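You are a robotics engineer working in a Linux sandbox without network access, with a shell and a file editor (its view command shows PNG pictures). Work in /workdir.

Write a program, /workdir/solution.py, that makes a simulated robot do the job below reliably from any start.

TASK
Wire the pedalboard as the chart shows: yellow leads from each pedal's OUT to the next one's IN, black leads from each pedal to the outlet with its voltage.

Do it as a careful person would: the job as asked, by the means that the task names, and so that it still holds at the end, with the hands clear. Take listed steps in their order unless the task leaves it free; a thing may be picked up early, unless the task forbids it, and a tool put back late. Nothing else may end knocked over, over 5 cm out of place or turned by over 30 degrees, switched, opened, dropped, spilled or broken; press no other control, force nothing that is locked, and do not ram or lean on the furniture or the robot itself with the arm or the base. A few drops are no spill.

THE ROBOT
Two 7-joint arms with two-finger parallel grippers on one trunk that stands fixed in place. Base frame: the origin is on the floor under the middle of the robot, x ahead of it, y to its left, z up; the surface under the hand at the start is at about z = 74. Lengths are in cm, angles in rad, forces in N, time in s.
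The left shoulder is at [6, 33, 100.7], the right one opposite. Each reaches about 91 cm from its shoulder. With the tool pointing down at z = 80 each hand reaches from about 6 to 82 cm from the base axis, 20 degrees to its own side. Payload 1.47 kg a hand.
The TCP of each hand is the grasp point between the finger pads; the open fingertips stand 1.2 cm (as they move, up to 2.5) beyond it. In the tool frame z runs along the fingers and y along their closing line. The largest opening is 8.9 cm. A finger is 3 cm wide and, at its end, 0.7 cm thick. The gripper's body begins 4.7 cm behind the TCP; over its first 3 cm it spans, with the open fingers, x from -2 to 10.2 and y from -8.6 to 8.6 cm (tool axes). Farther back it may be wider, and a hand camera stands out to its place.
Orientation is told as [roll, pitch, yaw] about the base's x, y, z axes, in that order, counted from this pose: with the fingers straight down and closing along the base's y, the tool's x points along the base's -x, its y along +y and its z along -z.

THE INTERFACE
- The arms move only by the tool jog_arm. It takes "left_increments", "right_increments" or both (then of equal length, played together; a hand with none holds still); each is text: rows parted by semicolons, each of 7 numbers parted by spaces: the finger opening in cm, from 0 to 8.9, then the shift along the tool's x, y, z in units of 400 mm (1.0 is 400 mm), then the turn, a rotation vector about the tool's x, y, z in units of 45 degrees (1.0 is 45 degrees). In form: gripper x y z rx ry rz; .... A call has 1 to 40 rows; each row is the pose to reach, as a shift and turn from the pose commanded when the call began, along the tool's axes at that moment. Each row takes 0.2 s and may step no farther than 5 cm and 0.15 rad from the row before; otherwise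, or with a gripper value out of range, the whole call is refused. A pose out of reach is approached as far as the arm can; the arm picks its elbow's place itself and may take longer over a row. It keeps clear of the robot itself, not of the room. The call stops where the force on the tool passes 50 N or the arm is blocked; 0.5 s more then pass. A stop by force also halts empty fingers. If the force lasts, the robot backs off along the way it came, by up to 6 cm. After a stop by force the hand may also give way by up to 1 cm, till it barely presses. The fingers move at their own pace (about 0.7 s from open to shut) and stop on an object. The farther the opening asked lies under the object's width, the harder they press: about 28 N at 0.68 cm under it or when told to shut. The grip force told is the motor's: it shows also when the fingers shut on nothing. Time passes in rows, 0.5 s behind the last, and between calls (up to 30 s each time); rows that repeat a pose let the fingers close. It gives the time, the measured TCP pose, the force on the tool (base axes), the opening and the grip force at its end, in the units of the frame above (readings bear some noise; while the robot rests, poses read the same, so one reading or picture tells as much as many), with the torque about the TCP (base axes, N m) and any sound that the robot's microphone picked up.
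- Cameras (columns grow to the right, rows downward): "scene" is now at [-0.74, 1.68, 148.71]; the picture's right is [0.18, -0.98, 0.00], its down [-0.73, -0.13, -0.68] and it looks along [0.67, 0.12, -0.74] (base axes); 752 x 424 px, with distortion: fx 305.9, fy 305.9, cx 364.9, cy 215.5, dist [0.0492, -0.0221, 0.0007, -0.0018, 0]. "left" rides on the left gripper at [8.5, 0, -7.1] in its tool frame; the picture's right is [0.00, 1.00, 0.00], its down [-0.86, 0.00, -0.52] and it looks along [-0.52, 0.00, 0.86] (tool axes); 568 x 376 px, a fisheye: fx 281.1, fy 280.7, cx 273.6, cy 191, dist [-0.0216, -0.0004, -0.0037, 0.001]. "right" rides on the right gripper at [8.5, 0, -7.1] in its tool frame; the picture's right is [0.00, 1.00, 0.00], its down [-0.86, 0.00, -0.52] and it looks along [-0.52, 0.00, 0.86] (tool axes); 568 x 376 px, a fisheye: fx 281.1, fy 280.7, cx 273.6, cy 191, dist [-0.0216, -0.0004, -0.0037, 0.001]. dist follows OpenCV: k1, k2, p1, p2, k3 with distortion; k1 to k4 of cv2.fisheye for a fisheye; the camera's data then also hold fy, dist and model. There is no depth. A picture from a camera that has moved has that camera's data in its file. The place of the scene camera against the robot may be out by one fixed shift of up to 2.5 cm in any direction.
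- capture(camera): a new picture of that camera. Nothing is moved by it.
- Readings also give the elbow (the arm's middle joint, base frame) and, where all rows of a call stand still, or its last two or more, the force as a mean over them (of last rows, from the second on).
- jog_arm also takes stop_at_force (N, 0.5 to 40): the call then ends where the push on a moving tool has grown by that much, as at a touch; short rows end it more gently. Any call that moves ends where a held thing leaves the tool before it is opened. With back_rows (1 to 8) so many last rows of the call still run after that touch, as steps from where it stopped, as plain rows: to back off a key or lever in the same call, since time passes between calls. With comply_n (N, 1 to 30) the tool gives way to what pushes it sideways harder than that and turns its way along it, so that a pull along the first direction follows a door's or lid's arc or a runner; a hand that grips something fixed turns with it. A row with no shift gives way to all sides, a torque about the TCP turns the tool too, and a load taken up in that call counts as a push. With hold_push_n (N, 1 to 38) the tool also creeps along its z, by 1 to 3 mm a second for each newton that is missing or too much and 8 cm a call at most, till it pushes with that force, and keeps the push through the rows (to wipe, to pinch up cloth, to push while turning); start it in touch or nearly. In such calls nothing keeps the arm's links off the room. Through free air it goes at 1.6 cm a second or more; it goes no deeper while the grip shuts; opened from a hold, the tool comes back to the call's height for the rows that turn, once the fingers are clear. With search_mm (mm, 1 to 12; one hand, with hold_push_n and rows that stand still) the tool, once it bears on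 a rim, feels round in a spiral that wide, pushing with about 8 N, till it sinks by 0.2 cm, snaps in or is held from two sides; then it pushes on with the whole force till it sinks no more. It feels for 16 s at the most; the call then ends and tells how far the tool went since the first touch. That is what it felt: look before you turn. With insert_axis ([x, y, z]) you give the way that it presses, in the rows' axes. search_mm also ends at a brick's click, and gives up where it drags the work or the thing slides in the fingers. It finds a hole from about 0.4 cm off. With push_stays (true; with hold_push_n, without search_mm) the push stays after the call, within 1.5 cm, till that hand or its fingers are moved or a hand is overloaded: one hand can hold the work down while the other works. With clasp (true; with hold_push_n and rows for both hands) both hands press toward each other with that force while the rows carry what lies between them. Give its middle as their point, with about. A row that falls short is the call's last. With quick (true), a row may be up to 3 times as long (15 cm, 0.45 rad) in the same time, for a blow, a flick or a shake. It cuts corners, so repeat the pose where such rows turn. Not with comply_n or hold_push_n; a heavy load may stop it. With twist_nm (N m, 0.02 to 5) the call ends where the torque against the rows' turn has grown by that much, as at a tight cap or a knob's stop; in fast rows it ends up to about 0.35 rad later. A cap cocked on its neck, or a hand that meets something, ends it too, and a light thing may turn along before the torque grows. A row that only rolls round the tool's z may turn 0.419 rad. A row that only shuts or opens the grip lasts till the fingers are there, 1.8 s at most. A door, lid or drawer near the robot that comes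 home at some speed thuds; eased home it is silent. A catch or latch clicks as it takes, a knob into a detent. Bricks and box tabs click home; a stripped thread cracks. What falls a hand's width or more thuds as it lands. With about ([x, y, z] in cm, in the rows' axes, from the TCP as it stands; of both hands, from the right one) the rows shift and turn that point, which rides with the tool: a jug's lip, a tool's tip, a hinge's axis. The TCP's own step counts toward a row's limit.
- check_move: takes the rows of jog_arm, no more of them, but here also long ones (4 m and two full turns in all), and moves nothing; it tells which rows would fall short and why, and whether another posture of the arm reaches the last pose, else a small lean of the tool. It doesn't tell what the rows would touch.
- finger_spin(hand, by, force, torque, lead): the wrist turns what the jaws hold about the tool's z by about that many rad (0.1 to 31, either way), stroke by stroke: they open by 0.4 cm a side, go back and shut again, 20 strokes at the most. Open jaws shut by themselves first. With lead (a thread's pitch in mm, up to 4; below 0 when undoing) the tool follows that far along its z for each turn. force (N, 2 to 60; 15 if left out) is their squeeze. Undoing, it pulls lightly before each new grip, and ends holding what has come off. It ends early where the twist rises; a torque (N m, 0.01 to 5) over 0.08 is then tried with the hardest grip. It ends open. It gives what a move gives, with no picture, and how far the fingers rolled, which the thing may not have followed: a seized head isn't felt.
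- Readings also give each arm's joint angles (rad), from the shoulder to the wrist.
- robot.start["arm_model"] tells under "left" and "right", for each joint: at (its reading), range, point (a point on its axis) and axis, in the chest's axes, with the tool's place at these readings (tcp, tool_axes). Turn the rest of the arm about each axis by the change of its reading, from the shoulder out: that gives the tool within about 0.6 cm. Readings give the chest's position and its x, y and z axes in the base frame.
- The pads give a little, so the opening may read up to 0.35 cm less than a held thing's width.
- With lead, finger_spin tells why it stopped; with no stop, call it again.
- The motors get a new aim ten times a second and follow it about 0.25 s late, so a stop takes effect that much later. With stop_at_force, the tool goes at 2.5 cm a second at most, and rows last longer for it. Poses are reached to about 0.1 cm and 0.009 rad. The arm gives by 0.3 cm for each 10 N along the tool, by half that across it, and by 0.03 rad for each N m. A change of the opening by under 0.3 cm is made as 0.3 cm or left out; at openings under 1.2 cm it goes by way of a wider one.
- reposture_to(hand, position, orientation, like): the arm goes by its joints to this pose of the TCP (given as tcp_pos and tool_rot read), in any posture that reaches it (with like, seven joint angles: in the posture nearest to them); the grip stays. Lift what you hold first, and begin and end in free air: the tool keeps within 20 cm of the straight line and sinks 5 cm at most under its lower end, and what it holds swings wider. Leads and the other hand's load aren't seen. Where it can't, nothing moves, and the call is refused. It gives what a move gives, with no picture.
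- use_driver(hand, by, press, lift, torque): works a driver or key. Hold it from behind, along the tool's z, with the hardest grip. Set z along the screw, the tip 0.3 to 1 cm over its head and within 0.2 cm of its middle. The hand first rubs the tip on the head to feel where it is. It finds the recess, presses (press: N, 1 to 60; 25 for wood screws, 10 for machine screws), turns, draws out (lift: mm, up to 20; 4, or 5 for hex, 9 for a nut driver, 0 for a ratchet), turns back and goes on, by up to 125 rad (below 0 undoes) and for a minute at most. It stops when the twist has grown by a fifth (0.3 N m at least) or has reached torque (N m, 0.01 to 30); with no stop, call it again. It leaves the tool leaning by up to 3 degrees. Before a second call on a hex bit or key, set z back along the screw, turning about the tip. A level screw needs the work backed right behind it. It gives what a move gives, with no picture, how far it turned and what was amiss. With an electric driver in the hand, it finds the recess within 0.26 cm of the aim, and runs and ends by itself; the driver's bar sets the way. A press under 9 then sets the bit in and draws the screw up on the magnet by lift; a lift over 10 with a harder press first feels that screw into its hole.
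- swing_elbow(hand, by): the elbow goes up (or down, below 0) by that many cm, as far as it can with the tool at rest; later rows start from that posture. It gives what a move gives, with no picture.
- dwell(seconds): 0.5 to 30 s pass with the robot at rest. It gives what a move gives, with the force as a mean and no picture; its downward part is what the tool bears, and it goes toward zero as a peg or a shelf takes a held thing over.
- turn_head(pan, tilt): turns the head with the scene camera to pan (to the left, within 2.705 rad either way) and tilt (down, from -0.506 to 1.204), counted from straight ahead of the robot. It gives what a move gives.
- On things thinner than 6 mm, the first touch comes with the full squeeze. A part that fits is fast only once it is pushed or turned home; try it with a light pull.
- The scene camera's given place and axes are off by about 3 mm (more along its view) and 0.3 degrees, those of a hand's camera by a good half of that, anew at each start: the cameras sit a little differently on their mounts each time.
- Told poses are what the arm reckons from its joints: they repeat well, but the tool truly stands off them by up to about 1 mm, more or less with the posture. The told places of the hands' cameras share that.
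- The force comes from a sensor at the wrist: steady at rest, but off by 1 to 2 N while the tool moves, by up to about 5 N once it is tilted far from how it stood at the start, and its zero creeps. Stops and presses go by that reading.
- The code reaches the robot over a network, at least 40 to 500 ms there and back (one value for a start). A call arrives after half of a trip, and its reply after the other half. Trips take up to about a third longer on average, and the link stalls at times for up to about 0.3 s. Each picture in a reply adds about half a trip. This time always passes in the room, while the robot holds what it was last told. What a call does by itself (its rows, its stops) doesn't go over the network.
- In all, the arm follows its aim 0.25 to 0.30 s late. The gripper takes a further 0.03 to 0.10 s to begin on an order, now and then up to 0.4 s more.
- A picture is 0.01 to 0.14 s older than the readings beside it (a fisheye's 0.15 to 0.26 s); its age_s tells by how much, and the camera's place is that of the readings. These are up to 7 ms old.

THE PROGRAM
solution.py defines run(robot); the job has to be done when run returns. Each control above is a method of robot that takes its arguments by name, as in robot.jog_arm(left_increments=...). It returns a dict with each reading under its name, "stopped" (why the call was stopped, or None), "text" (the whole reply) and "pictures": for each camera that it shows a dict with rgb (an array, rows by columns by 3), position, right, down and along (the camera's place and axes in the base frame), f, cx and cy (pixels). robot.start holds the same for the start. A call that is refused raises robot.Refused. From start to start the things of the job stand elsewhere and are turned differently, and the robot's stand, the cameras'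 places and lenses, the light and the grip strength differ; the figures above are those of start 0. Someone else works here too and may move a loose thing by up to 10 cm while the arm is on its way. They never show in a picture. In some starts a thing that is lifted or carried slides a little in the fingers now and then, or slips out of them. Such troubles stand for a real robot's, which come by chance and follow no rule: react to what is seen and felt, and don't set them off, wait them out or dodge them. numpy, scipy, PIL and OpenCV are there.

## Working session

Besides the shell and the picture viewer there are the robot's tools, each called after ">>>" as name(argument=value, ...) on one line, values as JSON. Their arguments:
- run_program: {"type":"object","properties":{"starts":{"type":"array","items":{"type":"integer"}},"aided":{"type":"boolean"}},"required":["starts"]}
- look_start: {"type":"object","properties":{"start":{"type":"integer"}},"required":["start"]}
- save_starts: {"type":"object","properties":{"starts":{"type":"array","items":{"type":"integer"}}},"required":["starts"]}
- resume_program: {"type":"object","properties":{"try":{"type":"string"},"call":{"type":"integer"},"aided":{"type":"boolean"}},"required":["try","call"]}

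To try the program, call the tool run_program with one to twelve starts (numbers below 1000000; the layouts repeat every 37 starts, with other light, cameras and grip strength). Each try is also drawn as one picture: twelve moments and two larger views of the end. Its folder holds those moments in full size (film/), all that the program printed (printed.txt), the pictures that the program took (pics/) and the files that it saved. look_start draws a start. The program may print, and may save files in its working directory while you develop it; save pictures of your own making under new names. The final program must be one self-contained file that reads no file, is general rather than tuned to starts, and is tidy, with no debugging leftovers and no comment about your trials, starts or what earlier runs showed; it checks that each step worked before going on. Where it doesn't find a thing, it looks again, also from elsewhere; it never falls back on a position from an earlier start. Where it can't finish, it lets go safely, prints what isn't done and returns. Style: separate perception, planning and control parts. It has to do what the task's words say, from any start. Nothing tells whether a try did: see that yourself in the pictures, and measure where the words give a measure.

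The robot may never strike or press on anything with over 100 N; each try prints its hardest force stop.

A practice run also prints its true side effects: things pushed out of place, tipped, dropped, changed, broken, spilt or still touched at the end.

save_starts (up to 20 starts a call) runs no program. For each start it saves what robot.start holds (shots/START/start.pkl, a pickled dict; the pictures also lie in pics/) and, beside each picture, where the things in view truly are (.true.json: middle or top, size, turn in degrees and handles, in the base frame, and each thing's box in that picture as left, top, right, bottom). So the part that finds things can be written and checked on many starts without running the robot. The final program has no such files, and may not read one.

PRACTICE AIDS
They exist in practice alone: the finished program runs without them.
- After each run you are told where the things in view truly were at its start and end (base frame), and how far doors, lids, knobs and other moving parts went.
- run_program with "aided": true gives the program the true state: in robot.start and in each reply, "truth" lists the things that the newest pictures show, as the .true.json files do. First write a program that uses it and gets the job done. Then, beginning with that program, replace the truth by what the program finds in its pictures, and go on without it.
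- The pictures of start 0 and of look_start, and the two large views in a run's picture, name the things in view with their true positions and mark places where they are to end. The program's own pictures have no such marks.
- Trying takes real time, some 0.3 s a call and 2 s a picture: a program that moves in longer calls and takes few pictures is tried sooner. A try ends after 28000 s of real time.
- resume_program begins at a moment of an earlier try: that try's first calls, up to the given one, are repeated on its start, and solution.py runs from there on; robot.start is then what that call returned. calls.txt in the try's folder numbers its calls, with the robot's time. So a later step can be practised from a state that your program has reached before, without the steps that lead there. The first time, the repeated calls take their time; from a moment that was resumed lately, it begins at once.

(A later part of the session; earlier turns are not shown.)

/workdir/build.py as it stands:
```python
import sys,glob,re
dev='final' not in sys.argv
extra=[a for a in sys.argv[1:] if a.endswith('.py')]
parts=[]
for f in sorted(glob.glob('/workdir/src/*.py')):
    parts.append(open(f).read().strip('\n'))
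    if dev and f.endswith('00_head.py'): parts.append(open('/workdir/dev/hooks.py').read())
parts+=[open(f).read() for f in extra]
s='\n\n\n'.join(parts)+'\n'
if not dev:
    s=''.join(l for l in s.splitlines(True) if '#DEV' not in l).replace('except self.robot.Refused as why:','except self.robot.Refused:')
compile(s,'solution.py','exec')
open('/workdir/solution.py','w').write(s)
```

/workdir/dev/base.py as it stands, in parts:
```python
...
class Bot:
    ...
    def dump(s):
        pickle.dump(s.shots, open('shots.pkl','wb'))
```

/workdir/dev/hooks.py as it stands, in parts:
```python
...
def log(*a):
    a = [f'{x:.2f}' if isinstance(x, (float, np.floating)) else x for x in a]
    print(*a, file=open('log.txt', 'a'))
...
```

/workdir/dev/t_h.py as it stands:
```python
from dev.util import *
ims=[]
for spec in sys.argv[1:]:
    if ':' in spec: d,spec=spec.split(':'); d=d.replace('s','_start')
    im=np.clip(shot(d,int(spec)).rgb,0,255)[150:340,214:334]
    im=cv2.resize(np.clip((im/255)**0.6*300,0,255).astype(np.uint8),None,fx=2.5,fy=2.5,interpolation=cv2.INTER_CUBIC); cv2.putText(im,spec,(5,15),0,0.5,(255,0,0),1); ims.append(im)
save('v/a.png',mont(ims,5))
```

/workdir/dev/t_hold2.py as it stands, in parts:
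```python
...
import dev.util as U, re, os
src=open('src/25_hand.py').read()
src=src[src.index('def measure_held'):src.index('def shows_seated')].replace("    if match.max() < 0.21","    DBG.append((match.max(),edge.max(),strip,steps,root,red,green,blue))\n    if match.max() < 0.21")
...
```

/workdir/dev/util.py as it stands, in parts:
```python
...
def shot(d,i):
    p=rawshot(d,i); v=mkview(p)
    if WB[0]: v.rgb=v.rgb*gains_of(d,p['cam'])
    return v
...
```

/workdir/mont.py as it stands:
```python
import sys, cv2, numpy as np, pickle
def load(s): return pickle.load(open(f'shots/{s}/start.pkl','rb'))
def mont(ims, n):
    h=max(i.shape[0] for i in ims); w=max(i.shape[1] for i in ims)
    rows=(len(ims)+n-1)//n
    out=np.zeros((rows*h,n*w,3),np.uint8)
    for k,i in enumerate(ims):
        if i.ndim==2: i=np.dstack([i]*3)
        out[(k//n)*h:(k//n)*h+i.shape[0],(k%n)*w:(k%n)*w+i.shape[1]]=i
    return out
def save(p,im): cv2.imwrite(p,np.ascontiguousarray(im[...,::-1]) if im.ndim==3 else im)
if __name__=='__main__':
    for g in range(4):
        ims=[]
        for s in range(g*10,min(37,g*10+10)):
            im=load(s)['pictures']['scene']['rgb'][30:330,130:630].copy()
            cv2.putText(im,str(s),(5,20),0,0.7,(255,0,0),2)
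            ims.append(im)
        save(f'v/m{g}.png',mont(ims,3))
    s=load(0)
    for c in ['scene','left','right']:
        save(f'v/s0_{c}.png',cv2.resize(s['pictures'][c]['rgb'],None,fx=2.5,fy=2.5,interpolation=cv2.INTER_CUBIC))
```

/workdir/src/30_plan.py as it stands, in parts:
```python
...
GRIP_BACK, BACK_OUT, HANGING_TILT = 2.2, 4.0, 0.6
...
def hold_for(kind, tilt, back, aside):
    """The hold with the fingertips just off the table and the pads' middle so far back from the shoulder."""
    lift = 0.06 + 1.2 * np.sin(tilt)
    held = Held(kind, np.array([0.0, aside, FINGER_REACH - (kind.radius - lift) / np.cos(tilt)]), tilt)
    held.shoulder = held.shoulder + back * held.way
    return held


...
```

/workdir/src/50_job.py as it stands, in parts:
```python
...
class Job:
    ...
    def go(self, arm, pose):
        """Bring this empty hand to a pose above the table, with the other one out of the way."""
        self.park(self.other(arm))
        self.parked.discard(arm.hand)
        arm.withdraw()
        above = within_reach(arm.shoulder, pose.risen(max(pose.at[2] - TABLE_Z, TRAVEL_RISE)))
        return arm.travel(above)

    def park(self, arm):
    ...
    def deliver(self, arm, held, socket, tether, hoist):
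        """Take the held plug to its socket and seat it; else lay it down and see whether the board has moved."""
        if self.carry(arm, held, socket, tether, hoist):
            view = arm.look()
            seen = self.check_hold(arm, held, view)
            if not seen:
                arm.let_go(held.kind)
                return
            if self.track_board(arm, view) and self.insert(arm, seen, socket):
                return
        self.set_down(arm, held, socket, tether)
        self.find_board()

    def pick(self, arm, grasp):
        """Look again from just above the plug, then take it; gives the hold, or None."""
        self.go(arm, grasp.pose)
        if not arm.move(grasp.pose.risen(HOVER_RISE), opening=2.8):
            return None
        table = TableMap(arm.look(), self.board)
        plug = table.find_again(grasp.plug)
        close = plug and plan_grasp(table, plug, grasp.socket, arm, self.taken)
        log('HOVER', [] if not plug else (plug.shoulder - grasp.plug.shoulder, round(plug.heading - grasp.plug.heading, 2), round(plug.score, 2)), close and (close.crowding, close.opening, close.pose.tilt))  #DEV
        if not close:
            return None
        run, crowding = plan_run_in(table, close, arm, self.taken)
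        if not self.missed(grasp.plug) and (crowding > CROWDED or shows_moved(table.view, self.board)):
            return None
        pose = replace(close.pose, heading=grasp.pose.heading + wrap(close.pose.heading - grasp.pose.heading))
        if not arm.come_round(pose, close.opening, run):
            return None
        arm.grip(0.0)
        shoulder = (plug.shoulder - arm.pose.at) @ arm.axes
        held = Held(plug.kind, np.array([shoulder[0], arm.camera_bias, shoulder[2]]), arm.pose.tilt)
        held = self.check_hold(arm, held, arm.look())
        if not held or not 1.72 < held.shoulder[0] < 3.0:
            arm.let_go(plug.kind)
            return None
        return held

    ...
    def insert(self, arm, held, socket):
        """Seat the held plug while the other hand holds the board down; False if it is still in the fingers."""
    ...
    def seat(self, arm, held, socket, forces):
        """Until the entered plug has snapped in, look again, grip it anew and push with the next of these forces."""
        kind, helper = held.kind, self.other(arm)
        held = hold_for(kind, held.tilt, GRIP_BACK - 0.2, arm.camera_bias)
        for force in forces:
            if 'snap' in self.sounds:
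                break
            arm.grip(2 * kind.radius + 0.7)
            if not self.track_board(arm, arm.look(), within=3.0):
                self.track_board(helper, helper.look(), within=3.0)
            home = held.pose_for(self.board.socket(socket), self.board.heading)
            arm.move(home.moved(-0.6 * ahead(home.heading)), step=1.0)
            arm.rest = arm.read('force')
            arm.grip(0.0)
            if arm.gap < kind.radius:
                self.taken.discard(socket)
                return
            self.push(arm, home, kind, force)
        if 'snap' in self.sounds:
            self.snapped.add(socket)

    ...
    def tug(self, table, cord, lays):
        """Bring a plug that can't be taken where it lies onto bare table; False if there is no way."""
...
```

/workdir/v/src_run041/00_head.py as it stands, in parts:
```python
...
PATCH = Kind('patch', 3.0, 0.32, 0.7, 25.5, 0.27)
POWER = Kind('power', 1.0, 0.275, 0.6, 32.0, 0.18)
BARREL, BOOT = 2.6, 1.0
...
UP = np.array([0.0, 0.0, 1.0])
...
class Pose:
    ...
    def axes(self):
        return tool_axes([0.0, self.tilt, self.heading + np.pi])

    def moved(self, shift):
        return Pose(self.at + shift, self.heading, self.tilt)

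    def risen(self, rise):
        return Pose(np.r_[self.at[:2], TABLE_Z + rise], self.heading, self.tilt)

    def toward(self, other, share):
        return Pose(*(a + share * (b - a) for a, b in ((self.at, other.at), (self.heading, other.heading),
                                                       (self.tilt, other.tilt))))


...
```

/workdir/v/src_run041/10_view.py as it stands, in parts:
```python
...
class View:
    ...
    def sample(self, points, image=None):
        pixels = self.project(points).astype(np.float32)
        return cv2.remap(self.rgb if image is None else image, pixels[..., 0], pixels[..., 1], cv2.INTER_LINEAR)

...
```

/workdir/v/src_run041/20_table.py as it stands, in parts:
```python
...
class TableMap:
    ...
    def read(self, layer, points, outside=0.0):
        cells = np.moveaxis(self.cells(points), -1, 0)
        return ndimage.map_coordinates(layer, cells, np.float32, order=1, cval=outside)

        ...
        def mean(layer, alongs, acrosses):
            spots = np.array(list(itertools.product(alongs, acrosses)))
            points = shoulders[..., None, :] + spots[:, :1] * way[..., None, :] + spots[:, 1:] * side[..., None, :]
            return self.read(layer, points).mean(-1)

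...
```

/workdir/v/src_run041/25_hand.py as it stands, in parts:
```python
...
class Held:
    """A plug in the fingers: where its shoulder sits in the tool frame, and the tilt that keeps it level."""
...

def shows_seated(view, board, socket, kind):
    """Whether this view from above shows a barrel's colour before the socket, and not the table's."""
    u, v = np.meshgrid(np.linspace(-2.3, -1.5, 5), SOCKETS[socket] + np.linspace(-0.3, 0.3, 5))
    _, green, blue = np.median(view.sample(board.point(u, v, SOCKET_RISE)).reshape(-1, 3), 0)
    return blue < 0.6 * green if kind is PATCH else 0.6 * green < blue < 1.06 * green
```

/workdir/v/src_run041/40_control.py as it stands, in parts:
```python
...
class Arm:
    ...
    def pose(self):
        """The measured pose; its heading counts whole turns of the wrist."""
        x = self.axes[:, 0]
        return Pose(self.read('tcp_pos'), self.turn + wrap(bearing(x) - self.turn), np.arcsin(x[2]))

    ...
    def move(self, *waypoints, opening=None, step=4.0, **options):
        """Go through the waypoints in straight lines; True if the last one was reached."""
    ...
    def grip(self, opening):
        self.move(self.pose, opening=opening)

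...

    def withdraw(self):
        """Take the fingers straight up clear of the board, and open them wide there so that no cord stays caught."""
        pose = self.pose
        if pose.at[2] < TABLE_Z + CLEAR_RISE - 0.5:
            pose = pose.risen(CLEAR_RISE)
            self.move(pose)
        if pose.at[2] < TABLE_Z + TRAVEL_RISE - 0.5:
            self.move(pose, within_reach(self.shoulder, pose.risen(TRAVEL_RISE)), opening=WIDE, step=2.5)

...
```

View /workdir/v/a.png

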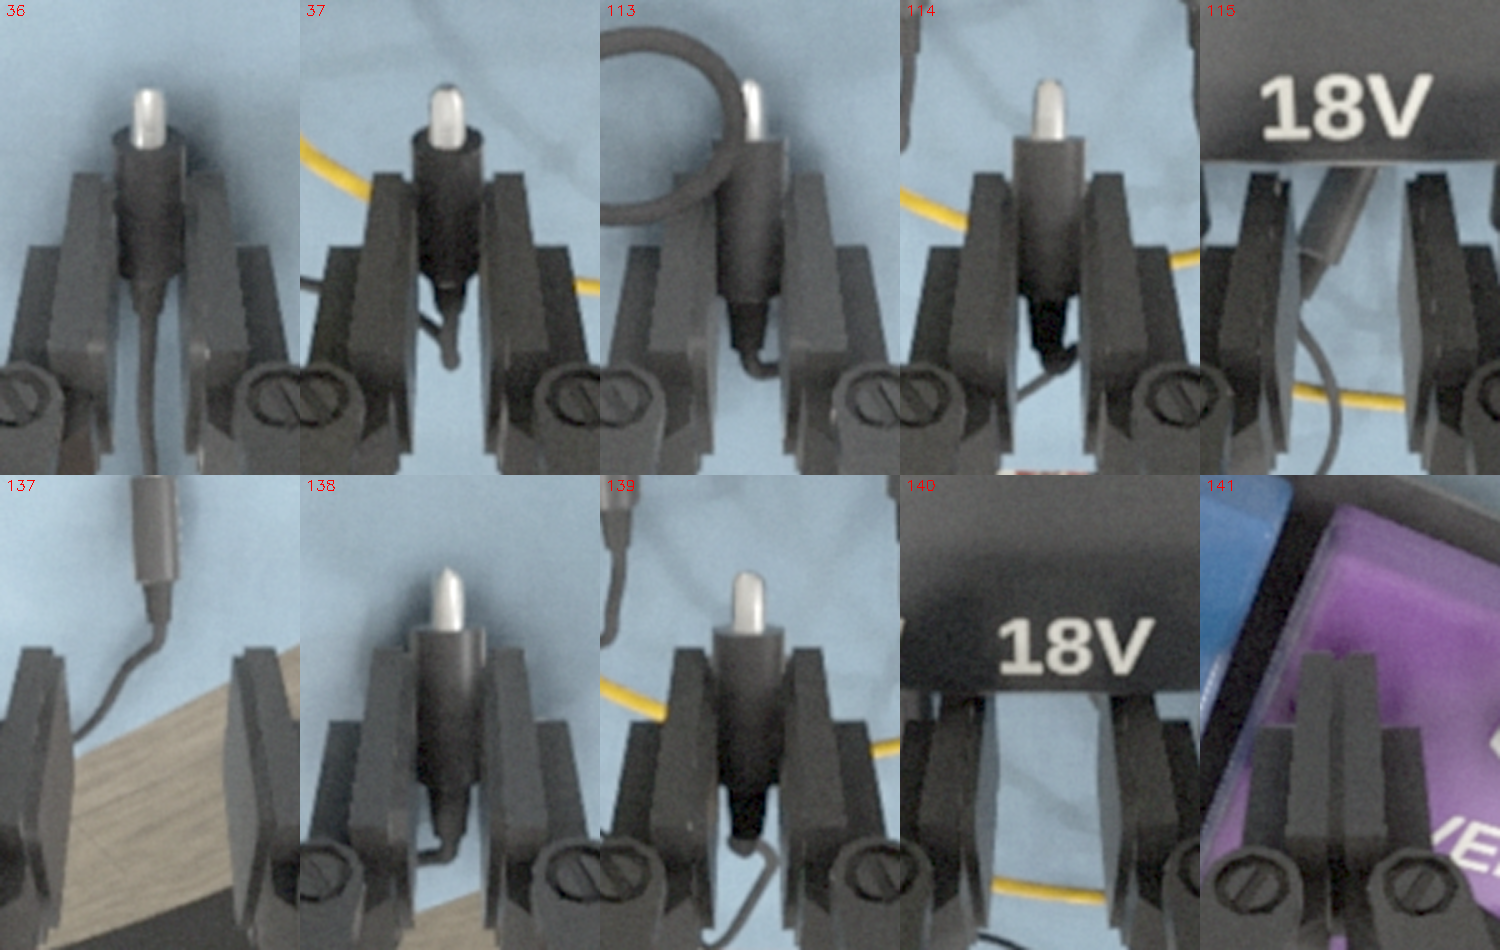

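```bash
cd /workdir && cat dev/util.py | head -50; cat > dev/t_pitch.py <<'E'
from dev.util import *
import re,os,pickle
def holds(d):
    L=open(f'runs/{d}/log.txt').read().split('\n'); out=[]; i=None; tilt=0.1
    for n,l in enumerate(L):
        m=re.match(r'\s*\[shot (\d+)',l)
        if m: i=int(m[1])
        m=re.search(r'tilt(-?[\d.]+) F',l)
        if m and 'gap 0.00' not in l: tilt=float(m[1])
        m=re.match(r'HOLD ([\d.]+) \[(.*?)\] \[(.*?)\]',l)
        if m:
            gap=float(m[1]); sh=np.array(m[2].split(),float); seen=np.array(m[3].split(),float)
            nxt=[]
            for k in L[n+1:]:
                if k.startswith('LINK'): break
                if k.startswith('INSERT'): nxt.append('snap' in k)
            second=L[n+1].startswith('BOARD')
            out.append((d,i,gap,sh,seen,tilt,second,nxt))
    return out
def rear(view,held,beside):
    kind=held.kind; steps=np.arange(-5.0,-1.5,0.04)
    vals=[]
    for side in (-1,1):
        along,across=np.meshgrid(steps,beside+side*kind.radius*np.linspace(0.55,0.7,3),indexing='ij')
        plane=held.shoulder+along[...,None]*held.way+across[...,None]*[0,1,0]
        vals.append(view.sample(view.tcp+plane@view.axes.T)[...,2].mean(1))
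    strip=np.log(np.maximum(*vals)+15)
    edge=-ndimage.gaussian_filter1d(strip,2.0,order=1)*25
    return np.average(steps,weights=np.maximum(edge-0.6*edge.max(),0)+1e-9),edge.max()
if __name__=='__main__':
    res=[]
    for d in sorted(os.listdir('runs')):
        if d[:3] not in ('029','031','035','040','041'): continue
        for _,i,gap,sh,seen,tilt,second,nxt in holds(d):
            if not second: continue
            kind=POWER if gap<1.3 else PATCH
            tilt=0.1 if tilt<0.17 else 0.25
            h=Held(kind,sh,tilt); h.shoulder=sh+seen[0]*h.way
            r,e=rear(shot(d,i),h,seen[1])
            res.append((d,i,kind.name,tilt,r,e,nxt,h.shoulder[0]))
    pickle.dump(res,open('v/pitch.pkl','wb'))
    for k in ('patch','power'):
        for t in (0.1,0.25):
            rs=[x for x in res if x[2]==k and x[3]==t]
            r=np.array([x[4] for x in rs]); med=np.median(r)
            print(k,t,len(r),np.percentile(r,[1,5,25,50,75,95,99]).round(2),'edge',np.percentile([x[5] for x in rs],[1,5,50]).round(1))
            for x in rs:
                if abs(x[4]-med)>0.25 or (x[6] and not x[6][0]): print('   ',x[0],x[1],round(x[4]-med,2),round(x[5],1),x[6],round(x[7],2))
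E
python build.py; python -m dev.t_pitch
```

```text
import sys,pickle,glob,json,time,types
sys.path.insert(0,'/workdir')
from mont import mont,save
for f in sorted(glob.glob('/workdir/src/*.py')): exec(compile(open(f).read(),f,'exec'))
np.set_printoptions(precision=2,suppress=True,linewidth=200)
def mkview(p):
    st=p['state']; h=p['cam']
    return View(p,np.array(st[h+'_tcp_pos']),tool_axes(st[h+'_tool_rot']),st[h+'_finger_gap'])
def shots(d): return pickle.load(open(f'/workdir/runs/{d}/shots.pkl','rb'))
def truth(s):
    th={}
    for c in ['scene','left','right']:
        for t in json.load(open(f'/workdir/shots/{s%37}/pics/000_{c}.true.json'))['things']: th[(t['name'],tuple(t['centre']))]=t
    return list(th.values())
def show(m,layers=False):
    im=m.rgb.copy(); im[~m.seen]*=0.4
    if layers: im=np.dstack([np.maximum(m.yellow,m.metal),np.maximum(np.maximum(m.yellow,m.metal),0.15*m.top),np.maximum(m.black,m.metal)])*255
    return np.ascontiguousarray(im.astype(np.uint8))
def pt(m,p): return tuple(int(round(v)) for v in m.cells(np.asarray(p))[::-1])
def drawplug(im,m,p,col=(255,0,0)):
    s=ahead(p.heading+np.pi/2)*(p.kind.radius+0.3)
    cv2.polylines(im,[np.array([pt(m,q) for q in (p.along(-2.6)+s,p.shoulder+s,p.along(p.kind.pin+0.5),p.shoulder-s,p.along(-2.6)-s)])],True,col,1)
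def up(im): return np.ascontiguousarray(im[::-1,::-1])
def rawshot(d,i): return pickle.load(open(f'/workdir/runs/{d}/shot{i:03d}.pkl','rb'))
WB=[True]
@functools.lru_cache(None)
def gains_of(d,cam):
    for e in [d]+[x.split('/')[-1] for x in sorted(glob.glob('/workdir/runs/*_'+d.split('_')[1]))[::-1]]:
        try:
            if not open(f'/workdir/runs/{e}/log.txt').read(50).lstrip().startswith('1 '): continue
            for i in (0,1):
                p=rawshot(e,i)
                if p['cam']==cam: return white_balance(mkview(p))
        except FileNotFoundError: pass
    return np.ones(3,np.float32)
def shot(d,i):
    p=rawshot(d,i); v=mkview(p)
    if WB[0]: v.rgb=v.rgb*gains_of(d,p['cam'])
    return v
def nshots(d): return len(glob.glob(f'/workdir/runs/{d}/shot[0-9]*.pkl'))
def allshots(d): return [shot(d,i) for i in range(nshots(d))]
def tilt_of(v): return np.arcsin(v.axes[2,0])
patch 0.1 237 [-3.12 -3.06 -2.94 -2.9  -2.84 -2.75 -2.68] edge [6.1 6.4 7.3]
    029_start23 31 -0.31 7.7 [False, True] 2.37
    029_start30 10 -0.14 7.7 [False, True] 2.45
    031_start43 10 -0.21 7.8 [False, True] 2.36
    035_start147 18 -0.36 8.1 [True] 2.85
    040_start186 10 -0.17 6.6 [False, True] 1.97
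    041_start252 10 -0.2 7.3 [False, True] 2.41
    041_start256 26 -0.22 7.9 [False, True] 2.4
patch 0.25 23 [-2.93 -2.89 -2.87 -2.8  -2.73 -2.68 -2.62] edge [7.1 7.6 8.1]
power 0.1 350 [-3.4  -3.06 -2.89 -2.83 -2.77 -2.68 -2.64] edge [4.7 5.2 6.7]
    029_start25 32 -0.35 4.1 [True] 2.04
    029_start25 57 -0.25 5.7 [True] 1.97
    029_start28 45 -0.59 5.2 [False, False] 2.14
    029_start28 73 -0.31 5.8 [True] 2.26
    029_start29 77 -0.62 5.2 [False, False, False, True] 2.23
    029_start29 82 -0.33 6.8 [True] 2.06
    029_start29 90 -0.46 4.5 [True] 1.94
    029_start30 160 0.09 6.0 [False] 2.03
    031_start39 42 0.08 7.1 [False, True] 2.04
    031_start45 50 -0.29 6.5 [True] 2.15
    035_start111 62 -0.08 7.2 [False, False, False] 2.12
    035_start111 68 -0.32 7.4 [True] 2.01
    035_start130 48 -0.02 6.7 [False, True] 1.84
    035_start132 41 0.11 5.9 [False, False, False] 2.27
    035_start132 60 0.12 6.8 [False, False, True] 1.87
    035_start132 110 0.1 6.6 [False, True] 1.89
    035_start136 57 0.05 7.4 [False, True] 2.38
    035_start155 59 0.16 5.7 [False, False] 1.73
    040_start186 36 -0.03 7.9 [False, True] 1.96
    040_start200 49 -0.39 5.2 [True] 2.08
    040_start202 50 -0.53 6.6 [True] 2.11
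    040_start203 42 0.13 7.0 [False, True] 2.18
    040_start203 51 -0.54 5.9 [True] 2.07
    041_start234 99 -0.29 5.4 [True] 2.29
    041_start234 114 -0.66 6.0 [False, False] 2.31
    041_start234 139 -0.69 5.6 [False, False, False] 1.94
    041_start241 55 -0.16 5.7 [False, True] 2.15
    041_start242 54 -0.11 5.0 [False, True] 1.99
    041_start252 42 0.27 7.8 [False, False, True] 1.85
    041_start252 78 -0.29 6.7 [True] 2.01
    041_start253 53 -0.43 6.2 [True] 2.08
power 0.25 4 [-2.74 -2.73 -2.7  -2.68 -2.67 -2.64 -2.63] edge [6.3 6.3 6.6]
```

```bash
cd /workdir && sed -i 's/fx=2.5,fy=2.5/fx=1.8,fy=1.8/; s/mont(ims,5)/mont(ims,7)/; s/\[150:340,214:334\]/[130:320,214:334]/' dev/t_h.py && python -m dev.t_h 029s28:45 029s29:77 82 90 040s202:50 040s203:51 041s253:53 040s200:49 029s25:32 035s111:68 031s45:50 041s252:42 035s155:59 035s132:41 029s23:31 035s147:18 041s256:26 041s252:10 031s43:10 041s252:14 041s256:6
```

```text
(no output)
```

View /workdir/v/a.png

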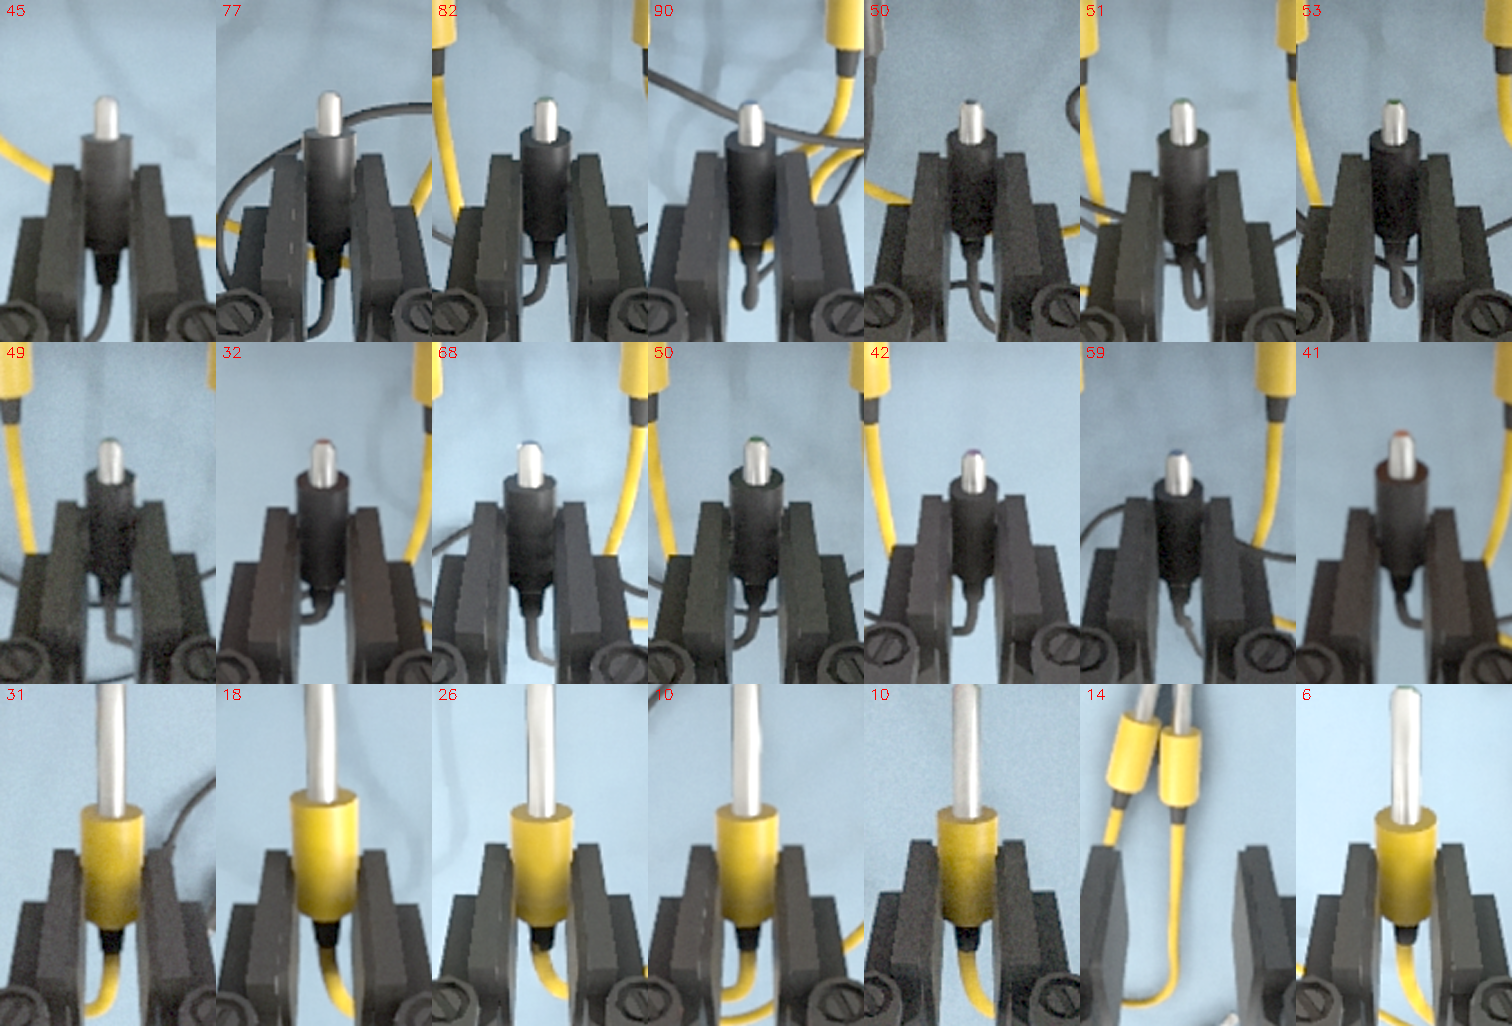

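```bash
cd /workdir && cat > dev/t_pitch2.py <<'E'
from dev.t_pitch import *
def rear(view,held,beside):
    steps=np.arange(2.2,4.2,0.04)
    back,across=np.meshgrid(steps,beside+held.kind.radius*np.array([-0.68,-0.56,0.56,0.68]),indexing='ij')
    plane=held.shoulder-back[...,None]*held.way+across[...,None]*[0,1,0]
    light=np.log(view.sample(view.tcp+plane@view.axes.T).sum(2).reshape(-1,2,2).mean(2).max(1)+45)
    edge=ndimage.gaussian_filter1d(light,2.0,order=1)*25
    first=np.argmax(edge>0.5*edge.max())
    near=edge*(abs(steps-steps[first]-0.08)<0.2)
    return np.average(steps,weights=np.maximum(near-0.6*near.max(),0)+1e-9),edge.max()
res=[]
for d in sorted(os.listdir('runs')):
    if d[:3] not in ('025','026','027','028','029','031','035','040','041'): continue
    try: hs=holds(d)
    except Exception as e: print(d,e); continue
    for _,i,gap,sh,seen,tilt,second,nxt in hs:
        if gap>1.3 or len(seen)!=2: continue
        tilt=0.1 if tilt<0.17 else 0.25
        h=Held(POWER,sh,tilt); h.shoulder=sh+seen[0]*h.way
        try: r,e=rear(shot(d,i),h,seen[1])
        except FileNotFoundError: continue
        res.append((d,i,second,tilt,r,e,nxt,h.shoulder[0]))
for s in (False,True):
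    rs=[x for x in res if x[2]==s]
    r=np.array([x[4] for x in rs]); med=np.median(r)
    print(s,len(r),np.percentile(r,[1,5,25,50,75,95,99]).round(2),'edge',np.percentile([x[5] for x in rs],[1,5,50]).round(1))
    for x in rs:
        if abs(x[4]-med)>0.22: print('   ',x[0],x[1],x[3],round(x[4]-med,2),round(x[5],1),x[6],round(x[7],2))
E
python -m dev.t_pitch2
```

```text
False 478 [2.58 2.73 2.83 2.91 3.05 3.46 3.69] edge [0.7 1.  2. ]
    026_start42 84 0.1 0.39 1.8 [True] 2.29
    026_start48 28 0.1 0.24 1.7 [True] 2.21
    026_start48 75 0.25 0.54 1.3 [True] 2.1
    026_start49 30 0.1 0.75 1.8 [True] 2.19
    026_start49 52 0.1 0.53 1.3 [True] 2.15
    027_start20 35 0.1 0.32 1.5 [True] 2.17
    027_start20 66 0.1 -0.23 1.1 [True] 2.29
    027_start79 38 0.1 0.62 1.8 [True] 2.15
    027_start79 44 0.1 0.61 1.9 [True] 2.09
    027_start79 52 0.1 0.52 1.7 [True] 2.26
    027_start88 47 0.1 0.47 1.5 [True] 2.11
    028_start19 33 0.1 0.38 1.5 [True] 2.23
    028_start19 49 0.1 0.45 1.8 [True] 2.06
    028_start31 39 0.1 0.49 2.6 [True] 2.11
    028_start31 55 0.1 0.32 1.3 [True] 2.14
    028_start34 57 0.1 0.63 2.5 [True] 2.15
    028_start34 76 0.1 0.59 2.4 [False, True] 2.2
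    029_start22 59 0.1 0.5 1.4 [True] 2.15
    029_start23 53 0.1 0.38 1.4 [True] 2.09
    029_start23 65 0.1 -0.23 0.9 [True] 2.06
    029_start25 31 0.1 0.26 1.1 [True] 2.15
    029_start25 44 0.1 0.3 1.5 [True] 2.12
    029_start25 52 0.1 0.22 1.5 [True] 2.18
    029_start28 44 0.1 0.54 2.3 [False, False] 2.14
    029_start28 58 0.1 -0.48 0.7 [True] 1.86
    029_start29 64 0.1 0.49 1.4 [True] 2.48
    029_start29 76 0.1 0.41 3.5 [False, False, False, True] 2.3
    029_start29 81 0.1 0.52 1.0 [True] 2.18
    029_start30 76 0.1 -0.24 4.0 [True] 2.47
    029_start30 148 0.1 0.44 1.8 [True] 2.18
    031_start39 29 0.1 0.23 1.0 [True] 2.06
    031_start39 45 0.1 0.27 1.3 [True] 2.12
    031_start40 31 0.1 -0.46 2.0 [True] 2.08
    031_start40 35 0.1 0.42 1.1 [True] 2.17
    031_start40 39 0.1 0.34 1.6 [True] 2.19
    031_start40 46 0.1 -0.4 1.6 [True] 1.87
    031_start40 50 0.1 0.39 1.4 [True] 2.23
    031_start40 57 0.1 0.39 0.6 [True] 2.08
    031_start40 65 0.1 0.44 1.5 [True] 2.1
    031_start41 35 0.1 0.33 1.4 [True] 2.36
    031_start41 41 0.1 0.43 2.3 [True] 2.3
    031_start41 45 0.1 0.41 1.7 [True] 2.12
    031_start45 41 0.1 0.55 2.0 [True] 2.4
    031_start45 49 0.1 0.5 1.2 [True] 2.23
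    031_start46 41 0.1 0.4 1.8 [True] 2.24
    035_start111 37 0.1 0.34 1.6 [True] 2.16
    035_start111 41 0.1 0.36 1.6 [True] 2.31
    035_start111 53 0.1 0.26 1.6 [True] 2.1
    035_start111 67 0.1 0.25 4.7 [True] 2.03
    035_start111 71 0.1 0.73 1.4 [True] 2.15
    035_start130 31 0.1 0.44 1.2 [True] 2.21
    035_start130 35 0.1 0.34 1.4 [True] 2.13
    035_start130 47 0.1 0.51 1.8 [False, True] 1.94
    035_start132 40 0.1 0.45 1.6 [False, False, False] 2.22
    035_start132 70 0.1 0.58 1.9 [True] 2.14
    035_start132 117 0.1 0.37 1.0 [True] 2.16
    035_start135 33 0.1 0.26 1.2 [True] 2.1
    035_start135 108 0.1 0.38 2.0 [True] 2.25
    035_start135 130 0.1 -0.24 1.7 [True] 2.11
    035_start136 45 0.1 0.44 2.4 [] 2.31
    035_start136 50 0.1 0.46 1.8 [True] 2.18
    035_start136 62 0.1 -0.22 2.6 [True] 2.08
    035_start136 66 0.1 0.25 0.9 [True] 2.16
    035_start136 73 0.1 0.45 2.0 [True] 2.1
    035_start136 116 0.1 -0.25 6.1 [] 2.35
    035_start136 121 0.1 -0.23 3.8 [] 1.71
    035_start136 144 0.1 -0.31 6.7 [] 2.37
    035_start136 149 0.1 -0.24 3.7 [] 1.29
    035_start136 215 0.25 1.11 3.5 [] 2.44
    035_start147 44 0.1 0.33 0.9 [True] 2.05
    035_start147 48 0.1 0.54 1.9 [True] 1.95
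    035_start147 60 0.1 0.59 2.7 [True] 2.6
    035_start147 74 0.1 0.51 1.7 [] 2.34
    035_start147 85 0.1 0.32 3.1 [] 3.01
    035_start155 68 0.1 0.31 1.5 [True] 2.12
    035_start35 35 0.1 0.47 1.8 [True] 2.19
    035_start35 39 0.1 0.22 1.3 [True] 2.22
    035_start35 55 0.1 0.74 2.1 [True] 2.44
    040_start186 31 0.1 0.59 1.4 [True] 2.38
    040_start186 35 0.1 0.42 1.9 [False, True] 2.1
    040_start186 39 0.1 0.73 2.7 [True] 2.41
    040_start186 49 0.1 0.73 1.5 [True] 2.62
    040_start190 43 0.1 0.66 1.9 [True] 2.23
    040_start197 51 0.1 -0.39 0.8 [True] 2.01
    040_start201 31 0.1 0.35 1.1 [True] 2.2
    040_start201 35 0.1 0.57 1.5 [True] 2.14
    040_start201 58 0.1 0.37 1.4 [True] 2.33
    040_start201 62 0.1 0.39 1.5 [True] 2.11
    040_start202 53 0.1 0.27 1.6 [True] 2.17
    040_start203 31 0.1 0.32 1.2 [True] 2.06
    041_start226 35 0.1 0.56 1.7 [True] 2.15
    041_start233 29 0.1 0.32 1.5 [True] 2.16
    041_start234 66 0.1 0.44 1.8 [True] 2.1
    041_start234 70 0.1 0.24 0.9 [] 1.96
    041_start234 75 0.1 0.64 2.1 [] 2.13
    041_start234 90 0.1 1.17 2.4 [] 2.41
    041_start234 113 0.1 0.66 1.0 [False, False] 2.27
    041_start234 138 0.1 1.16 0.7 [False, False, False] 1.98
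    041_start234 152 0.1 -0.42 1.5 [] 1.86
    041_start236 31 0.1 0.5 1.8 [True] 2.43
    041_start236 35 0.1 0.88 1.7 [True] 2.05
    041_start236 52 0.1 0.75 2.0 [True] 2.48
    041_start236 70 0.1 0.45 1.0 [True] 2.07
    041_start241 35 0.1 0.31 1.2 [True] 2.17
    041_start241 46 0.1 0.3 2.2 [True] 2.18
    041_start242 41 0.1 0.26 1.8 [True] 2.03
    041_start248 65 0.1 0.29 1.5 [True] 2.08
    041_start252 41 0.1 -0.23 4.1 [False, False, True] 1.99
    041_start252 63 0.1 1.08 0.3 [] 2.38
    041_start252 85 0.1 0.46 1.3 [True] 2.07
    041_start253 44 0.1 0.43 2.1 [True] 2.19
    041_start255 35 0.1 0.4 1.5 [True] 2.25
    041_start255 47 0.1 0.67 2.6 [True] 2.67
    041_start255 59 0.1 0.43 1.4 [True] 2.09
    041_start256 41 0.1 0.43 1.3 [True] 1.93
True 449 [2.64 2.69 2.76 2.82 2.87 2.98 3.24] edge [4.6 5.2 6.5]
    026_start49 31 0.1 0.3 6.3 [True] 2.31
    026_start49 35 0.1 0.24 8.1 [True] 2.25
    026_start49 43 0.1 0.28 6.7 [True] 2.18
    026_start49 49 0.1 0.26 6.8 [True] 2.1
    026_start49 53 0.1 0.27 7.0 [True] 2.17
    028_start34 77 0.1 0.66 4.8 [False, True] 2.16
    029_start25 49 0.1 0.25 5.6 [True] 2.04
    029_start25 53 0.1 0.25 6.2 [True] 2.02
    029_start28 45 0.1 0.61 4.9 [False, False] 2.14
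    029_start29 77 0.1 0.51 5.1 [False, False, False, True] 2.23
    035_start111 68 0.1 0.33 7.6 [True] 2.01
    041_start234 114 0.1 0.68 5.5 [False, False] 2.31
    041_start234 139 0.1 0.7 5.2 [False, False, False] 1.94
    041_start252 42 0.1 -0.25 7.4 [False, False, True] 1.85
    041_start252 82 0.1 -0.23 7.3 [True] 2.12
```

```bash
cd /workdir && python - <<'E'
p='src/25_hand.py'; s=open(p).read()
s=s.replace('''def shows_seated(''','''def with_droop(view, held):
    """The hold, allowing for a power plug that lay nose down on a kink of its cord: its barrel then looks longer."""
    steps = np.arange(BARREL - 0.4, BARREL + 1.6, 0.04)
    back, across = np.meshgrid(steps, held.kind.radius * np.array([-0.68, -0.56, 0.56, 0.68]), indexing='ij')
    plane = held.shoulder - back[..., None] * held.way + across[..., None] * [0, 1, 0]
    beside_boot = view.sample(view.tcp + plane @ view.axes.T).sum(2).reshape(-1, 2, 2).mean(2).max(1)
    edge = ndimage.gaussian_filter1d(np.log(beside_boot + 45), 2.0, order=1) / 0.04
    if held.kind is PATCH or edge.max() < 3.0:
        return held
    first = np.argmax(edge > 0.5 * edge.max())
    excess = steps[first + edge[first:first + 7].argmax()] - BARREL
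    droop = np.interp(excess, (0.58, 0.68, 0.92), (0.0, 0.28, 0.45))
    log('DROOP', excess, droop)  #DEV
    return Held(held.kind, held.shoulder - 0.3 * droop * held.way, held.tilt + droop)


def shows_seated(''')
open(p,'w').write(s)
p='src/50_job.py'; s=open(p).read()
s=s.replace("self.insert(arm, seen, socket)","self.insert(arm, with_droop(view, seen), socket)")
s=s.replace("held = hold_for(kind, held.tilt, GRIP_BACK - 0.2, arm.camera_bias)","held = hold_for(kind, min(held.tilt, 0.25), GRIP_BACK - 0.2, arm.camera_bias)")
old=s[s.index("            arm.grip(0.0)\n            arm.move(arm.pose.risen(4.5)"):s.index("        arm.withdraw()\n        return True\n\n    def line_up")]
new='''            arm.grip(0.0)
            arm.drag(arm.pose.risen(4.5), tug.goal.risen(4.5), tug.goal.moved(0.4 * UP))
'''
s=s.replace(old,new)
open(p,'w').write(s)
p='src/40_control.py'; s=open(p).read()
s=s.replace('''    def withdraw(self):''','''    def drag(self, start, *waypoints):
        """Take what the fingers pinch along and release it; if it snags, give slack to any loop that they caught."""
        self.move(start, *waypoints, step=0.5, stop_at_force=5.0)
        snagged = np.linalg.norm((self.pose.at - waypoints[-1].at)[:2]) > 1.0
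        self.grip(3.5)
        if snagged:
            share = 3.0 / max(np.linalg.norm(start.at - self.pose.at), 3.0)
            self.move(self.pose.toward(start, share), step=0.5, stop_at_force=8.0)

    def withdraw(self):''')
open(p,'w').write(s)
E
cat > dev/t_pitch3.py <<'E'
from dev.t_pitch import *
import dev.util as U
got=[]
U.log=lambda *a: got.append(a)
n=0
for d in sorted(os.listdir('runs')):
    if d[:3] not in ('025','026','027','028','029','031','035','040','041'): continue
    for _,i,gap,sh,seen,tilt,second,nxt in holds(d):
        if gap>1.3 or len(seen)!=2 or not second: continue
        h=Held(POWER,sh,0.1 if tilt<0.17 else 0.25); h.shoulder=sh+seen[0]*h.way
        k=with_droop(shot(d,i),h); n+=1
        if k.tilt!=h.tilt: print(d,i,got[-1],nxt)
print(n,len(got),np.percentile([g[1] for g in got],[1,25,50,75,95,98]))
E
python -m dev.t_pitch3; cat dev/mk.py; grep -n "^LINK\|shot 4[1-5] " runs/029_start28/log.txt | sed -n 14,30p; cut -c1-200 runs/029_start28/states.txt | sed -n 10,20p
```

```text
028_start34 77 ('DROOP', np.float64(0.8400000000000012), np.float64(0.39333333333333415)) [False, True]
029_start28 45 ('DROOP', np.float64(0.8000000000000012), np.float64(0.36500000000000077)) [False, False]
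029_start29 77 ('DROOP', np.float64(0.680000000000001), np.float64(0.28000000000000075)) [False, False, False, True]
041_start234 114 ('DROOP', np.float64(0.8800000000000012), np.float64(0.4216666666666675)) [False, False]
041_start234 139 ('DROOP', np.float64(0.9200000000000013), np.float64(0.45)) [False, False, False]
449 449 [0.02 0.16 0.2  0.28 0.36 0.48]
import sys
# python dev/mk.py RUN CALL 'code' [RUN CALL 'code' ...] -> dev/e99.py ; dispatches on the start's t
a=sys.argv[1:]; out="def run(robot):\n    t=robot.start['t']\n    cases=[\n"; codes=[]
for run,call,code in zip(a[::3],map(int,a[1::3]),a[2::3]):
    st=[eval(l) for l in open(f'/workdir/runs/{run}/states.txt')]
    s=[x for x in st if x['call']==call]
    if not s: print('calls',[x['call'] for x in st]); sys.exit(1)
    t=[float(l.split()[1]) for l in open(f'/workdir/runs/{run}/calls.txt') if l.split()[0]==str(call)][0]
    out+=f"        ({t},{s[0]!r},{code!r}),\n"
out+="    ]\n    _,s,code=min(cases,key=lambda c:abs(c[0]-t))\n    J=restore(robot,s)\n    exec(code)\n    log('END'); [J.survey(None,-17, v) for v in (12, -12)]\n"
open('/workdir/dev/e99.py','w').write(out)
392:LINK ('FUZZ 9V', 'POWER 9V') attempt 0 empty ['FUZZ 9V', 'POWER 9V']
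417:  [shot 41 call 281]
446:LINK ('FUZZ 9V', 'POWER 9V') attempt 1 empty ['POWER 9V']
448:  [shot 42 call 303]
453:  [shot 43 call 306]
460:  [shot 44 call 311]
465:  [shot 45 call 314]
518:LINK ('FUZZ 9V', 'POWER 9V') attempt 2 empty ['POWER 9V']
564:LINK ('FUZZ 9V', 'POWER 9V') attempt 3 empty []
565:LINK ('REVERB 24V', 'POWER 24V') attempt 0 empty ['REVERB 24V', 'POWER 24V']
621:LINK ('REVERB 24V', 'POWER 24V') attempt 1 empty ['POWER 24V']
672:LINK ('REVERB 24V', 'POWER 24V') attempt 2 empty []
673:LINK ('PHASER 18V', 'POWER 18V') attempt 0 empty ['PHASER 18V', 'POWER 18V']
727:LINK ('PHASER 18V', 'POWER 18V') attempt 1 empty ['POWER 18V']
776:LINK ('PHASER 18V', 'POWER 18V') attempt 2 empty []
777:LINK ('DELAY 12V', 'POWER 12V') attempt 0 empty ['DELAY 12V', 'POWER 12V']
794:LINK ('DELAY 12V', 'POWER 12V') attempt 1 empty ['DELAY 12V', 'POWER 12V']
{'call': 195, 'board': (60.36861885734952, 7.861615397890343, 0.028818119264364662), 'taken': ['DELAY IN', 'FUZZ OUT', 'PHASER IN', 'PHASER OUT'], 'snapped': ['DELAY IN', 'FUZZ OUT', 'PHASER IN', 'PHA
{'call': 195, 'board': (60.36861885734952, 7.861615397890343, 0.028818119264364662), 'taken': ['DELAY IN', 'FUZZ OUT', 'PHASER IN', 'PHASER OUT'], 'snapped': ['DELAY IN', 'FUZZ OUT', 'PHASER IN', 'PHA
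{'call': 230, 'board': (60.679521163654705, 8.244343083927939, 0.02469661504251554), 'taken': ['DELAY IN', 'FUZZ OUT', 'PHASER IN', 'PHASER OUT', 'REVERB IN'], 'snapped': ['DELAY IN', 'FUZZ OUT', 'PHA
{'call': 262, 'board': (60.73548145674136, 8.151353725163617, 0.023584429886148773), 'taken': ['DELAY IN', 'DELAY OUT', 'FUZZ OUT', 'PHASER IN', 'PHASER OUT', 'REVERB IN'], 'snapped': ['DELAY IN', 'DE
{'call': 262, 'board': (60.73548145674136, 8.151353725163617, 0.023584429886148773), 'taken': ['DELAY IN', 'DELAY OUT', 'FUZZ OUT', 'PHASER IN', 'PHASER OUT', 'REVERB IN'], 'snapped': ['DELAY IN', 'DE
{'call': 301, 'board': (60.481381757996616, 7.9315609355079335, 0.029654580451353964), 'taken': ['DELAY IN', 'DELAY OUT', 'FUZZ 9V', 'FUZZ OUT', 'PHASER IN', 'PHASER OUT', 'REVERB IN'], 'snapped': ['D
{'call': 352, 'board': (60.54851775295965, 8.28434511708698, 0.0273097375476516), 'taken': ['DELAY IN', 'DELAY OUT', 'FUZZ 9V', 'FUZZ OUT', 'PHASER IN', 'PHASER OUT', 'REVERB IN'], 'snapped': ['DELAY 
{'call': 383, 'board': (60.23842895401903, 7.847973711478158, 0.03287042716152006), 'taken': ['DELAY IN', 'DELAY OUT', 'FUZZ 9V', 'FUZZ OUT', 'PHASER IN', 'PHASER OUT', 'POWER 9V', 'REVERB IN'], 'snap
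{'call': 383, 'board': (60.23842895401903, 7.847973711478158, 0.03287042716152006), 'taken': ['DELAY IN', 'DELAY OUT', 'FUZZ 9V', 'FUZZ OUT', 'PHASER IN', 'PHASER OUT', 'POWER 9V', 'REVERB IN'], 'snap
{'call': 423, 'board': (60.55484067569347, 8.16853724372347, 0.027253615328234154), 'taken': ['DELAY IN', 'DELAY OUT', 'FUZZ 9V', 'FUZZ OUT', 'PHASER IN', 'PHASER OUT', 'POWER 9V', 'REVERB 24V', 'REVE
{'call': 457, 'board': (60.5775269499046, 8.15870235939979, 0.027575455478152336), 'taken': ['DELAY IN', 'DELAY OUT', 'FUZZ 9V', 'FUZZ OUT', 'PHASER IN', 'PHASER OUT', 'POWER 24V', 'POWER 9V', 'REVERB
```

```bash
cd /workdir && grep -n "def restore" -A22 dev/hooks.py; sed -n 15p runs/029_start28/states.txt | cut -c200-900; python dev/mk.py 029_start28 301 "J.TRIES=2; J.wire(CHART[3])" && python build.py dev/e99.py
```

```text
27:def restore(robot, st):
28-    J = Job(robot); _CALLS[0] = st['call']
29-    J.board = Board(*st['board']); J.taken = set(st['taken']); J.snapped = set(st['snapped']); J.parked = set(st['parked'])
30-    J.order = {CHART[i]: v for i, v in st['order']} if 'order' in st else plan_order(J.board, [])
31-    J.mate_sides = dict(st.get('sides', {}))
32-    mk = lambda k, s, h: Plug(PATCH if k == 'patch' else POWER, np.array(s), h, 1.0)
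33-    for i, b in st.get('by', {}).items(): J.bystanders[CHART[i]] = [mk(*p) for p in b]
34-    J.misses = [mk(*p) for p in st.get('misses', [])]
35-    for h, (turn, opening, sightings, setbacks) in st['arms'].items():
36-        a = J.arms[h]; a.turn, a.opening, a.sightings, a.setbacks = turn, opening, sightings, setbacks
37-    for h, a in J.arms.items(): a.gains = np.float32(st.get('gains', {}).get(h, [1, 1, 1]))
38-    return J
DELAY IN', 'DELAY OUT', 'FUZZ 9V', 'FUZZ OUT', 'PHASER IN', 'PHASER OUT', 'REVERB IN'], 'sides': {'FUZZ OUT': 1.0, 'FUZZ 9V': -1.0}, 'parked': ['right'], 'order': [(0, 24.2), (1, 4.3), (2, -21.8), (3, 30.0), (4, -30.0), (5, 30.0), (6, -30.0)], 'by': {0: [('patch', [52.97, 12.75, 74.7], 1.248), ('patch', [49.13, 13.9, 74.7], 1.261)], 1: [('patch', [38.07, -11.47, 74.7], 1.234), ('patch', [41.87, -12.73, 74.7], 1.243)], 2: [], 3: [('power', [57.87, 50.63, 74.6], 2.767), ('power', [56.4, 46.97, 74.6], 2.764)], 4: [], 5: [], 6: []}, 'misses': [('patch', [50.52, 31.26, 74.7], 2.089), ('patch', [50.51, 31.23, 74.7], 2.092), ('patch', [50.51, 31.25, 74.7], 2.093)], 'arms': {'left': (0.02759265358979
```

>>> resume_program(try="029_start28", call=301)

```text
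start 28: the program ran to its end; ended at 703 s after 48 calls; force stops 0; side effects: none; picture: runs/043_start28/film.png
truly, at the start (base frame, cm): patch lead middle [57.1, 23.8, 74.3]; patch plug middle [50.7, 30.9, 74.7], turned 9.0 degrees; patch plug middle [54.2, 32.9, 74.7], turned -3.0 degrees; patch lead middle [48.3, 4.1, 74.3]; patch plug middle [49.1, 13.7, 74.7], turned -35.0 degrees; patch plug middle [52.9, 12.5, 74.7], turned -53.0 degrees; patch lead middle [36.9, -21.2, 74.3]; patch plug middle [38.0, -11.7, 74.7], turned -38.0 degrees; patch plug middle [41.8, -13.0, 74.7], turned -55.0 degrees; power lead middle [67.6, 44.6, 74.3]; power plug middle [57.7, 46.4, 74.6], turned 59.0 degrees; power plug middle [59.1, 50.1, 74.6], turned -58.0 degrees; power lead middle [58.6, 42.3, 74.2]; power plug middle [49.4, 40.9, 74.6], turned 95.0 degrees; power plug middle [48.6, 44.8, 74.6], turned -69.0 degrees; power lead middle [60.2, -6.4, 74.3]
truly, at the end (base frame, cm): patch lead middle [50.4, 24.9, 77.8]; patch plug middle [59.7, 27.0, 78.7], turned -109.0 degrees; patch plug middle [59.8, 23.0, 78.7], turned -89.0 degrees; patch lead middle [52.2, 7.6, 77.6]; patch plug middle [59.9, 16.6, 78.7], turned 93.0 degrees; patch plug middle [60.3, -0.9, 78.7], turned -115.0 degrees; patch lead middle [51.2, -9.7, 77.8]; patch plug middle [60.5, -7.3, 78.7], turned 92.0 degrees; patch plug middle [60.6, -11.3, 78.7], turned 93.0 degrees; power lead middle [67.6, 44.6, 74.3]; power plug middle [57.7, 46.4, 74.6], turned 59.0 degrees; power plug middle [59.1, 50.1, 74.6], turned -58.0 degrees; power lead middle [50.3, 21.8, 76.5]; power plug middle [58.6, 30.2, 78.7], turned -97.0 degrees; power plug middle [59.0, 12.5, 78.8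], turned 77.0 degrees; power lead middle [60.2, -6.4, 74.3]
```

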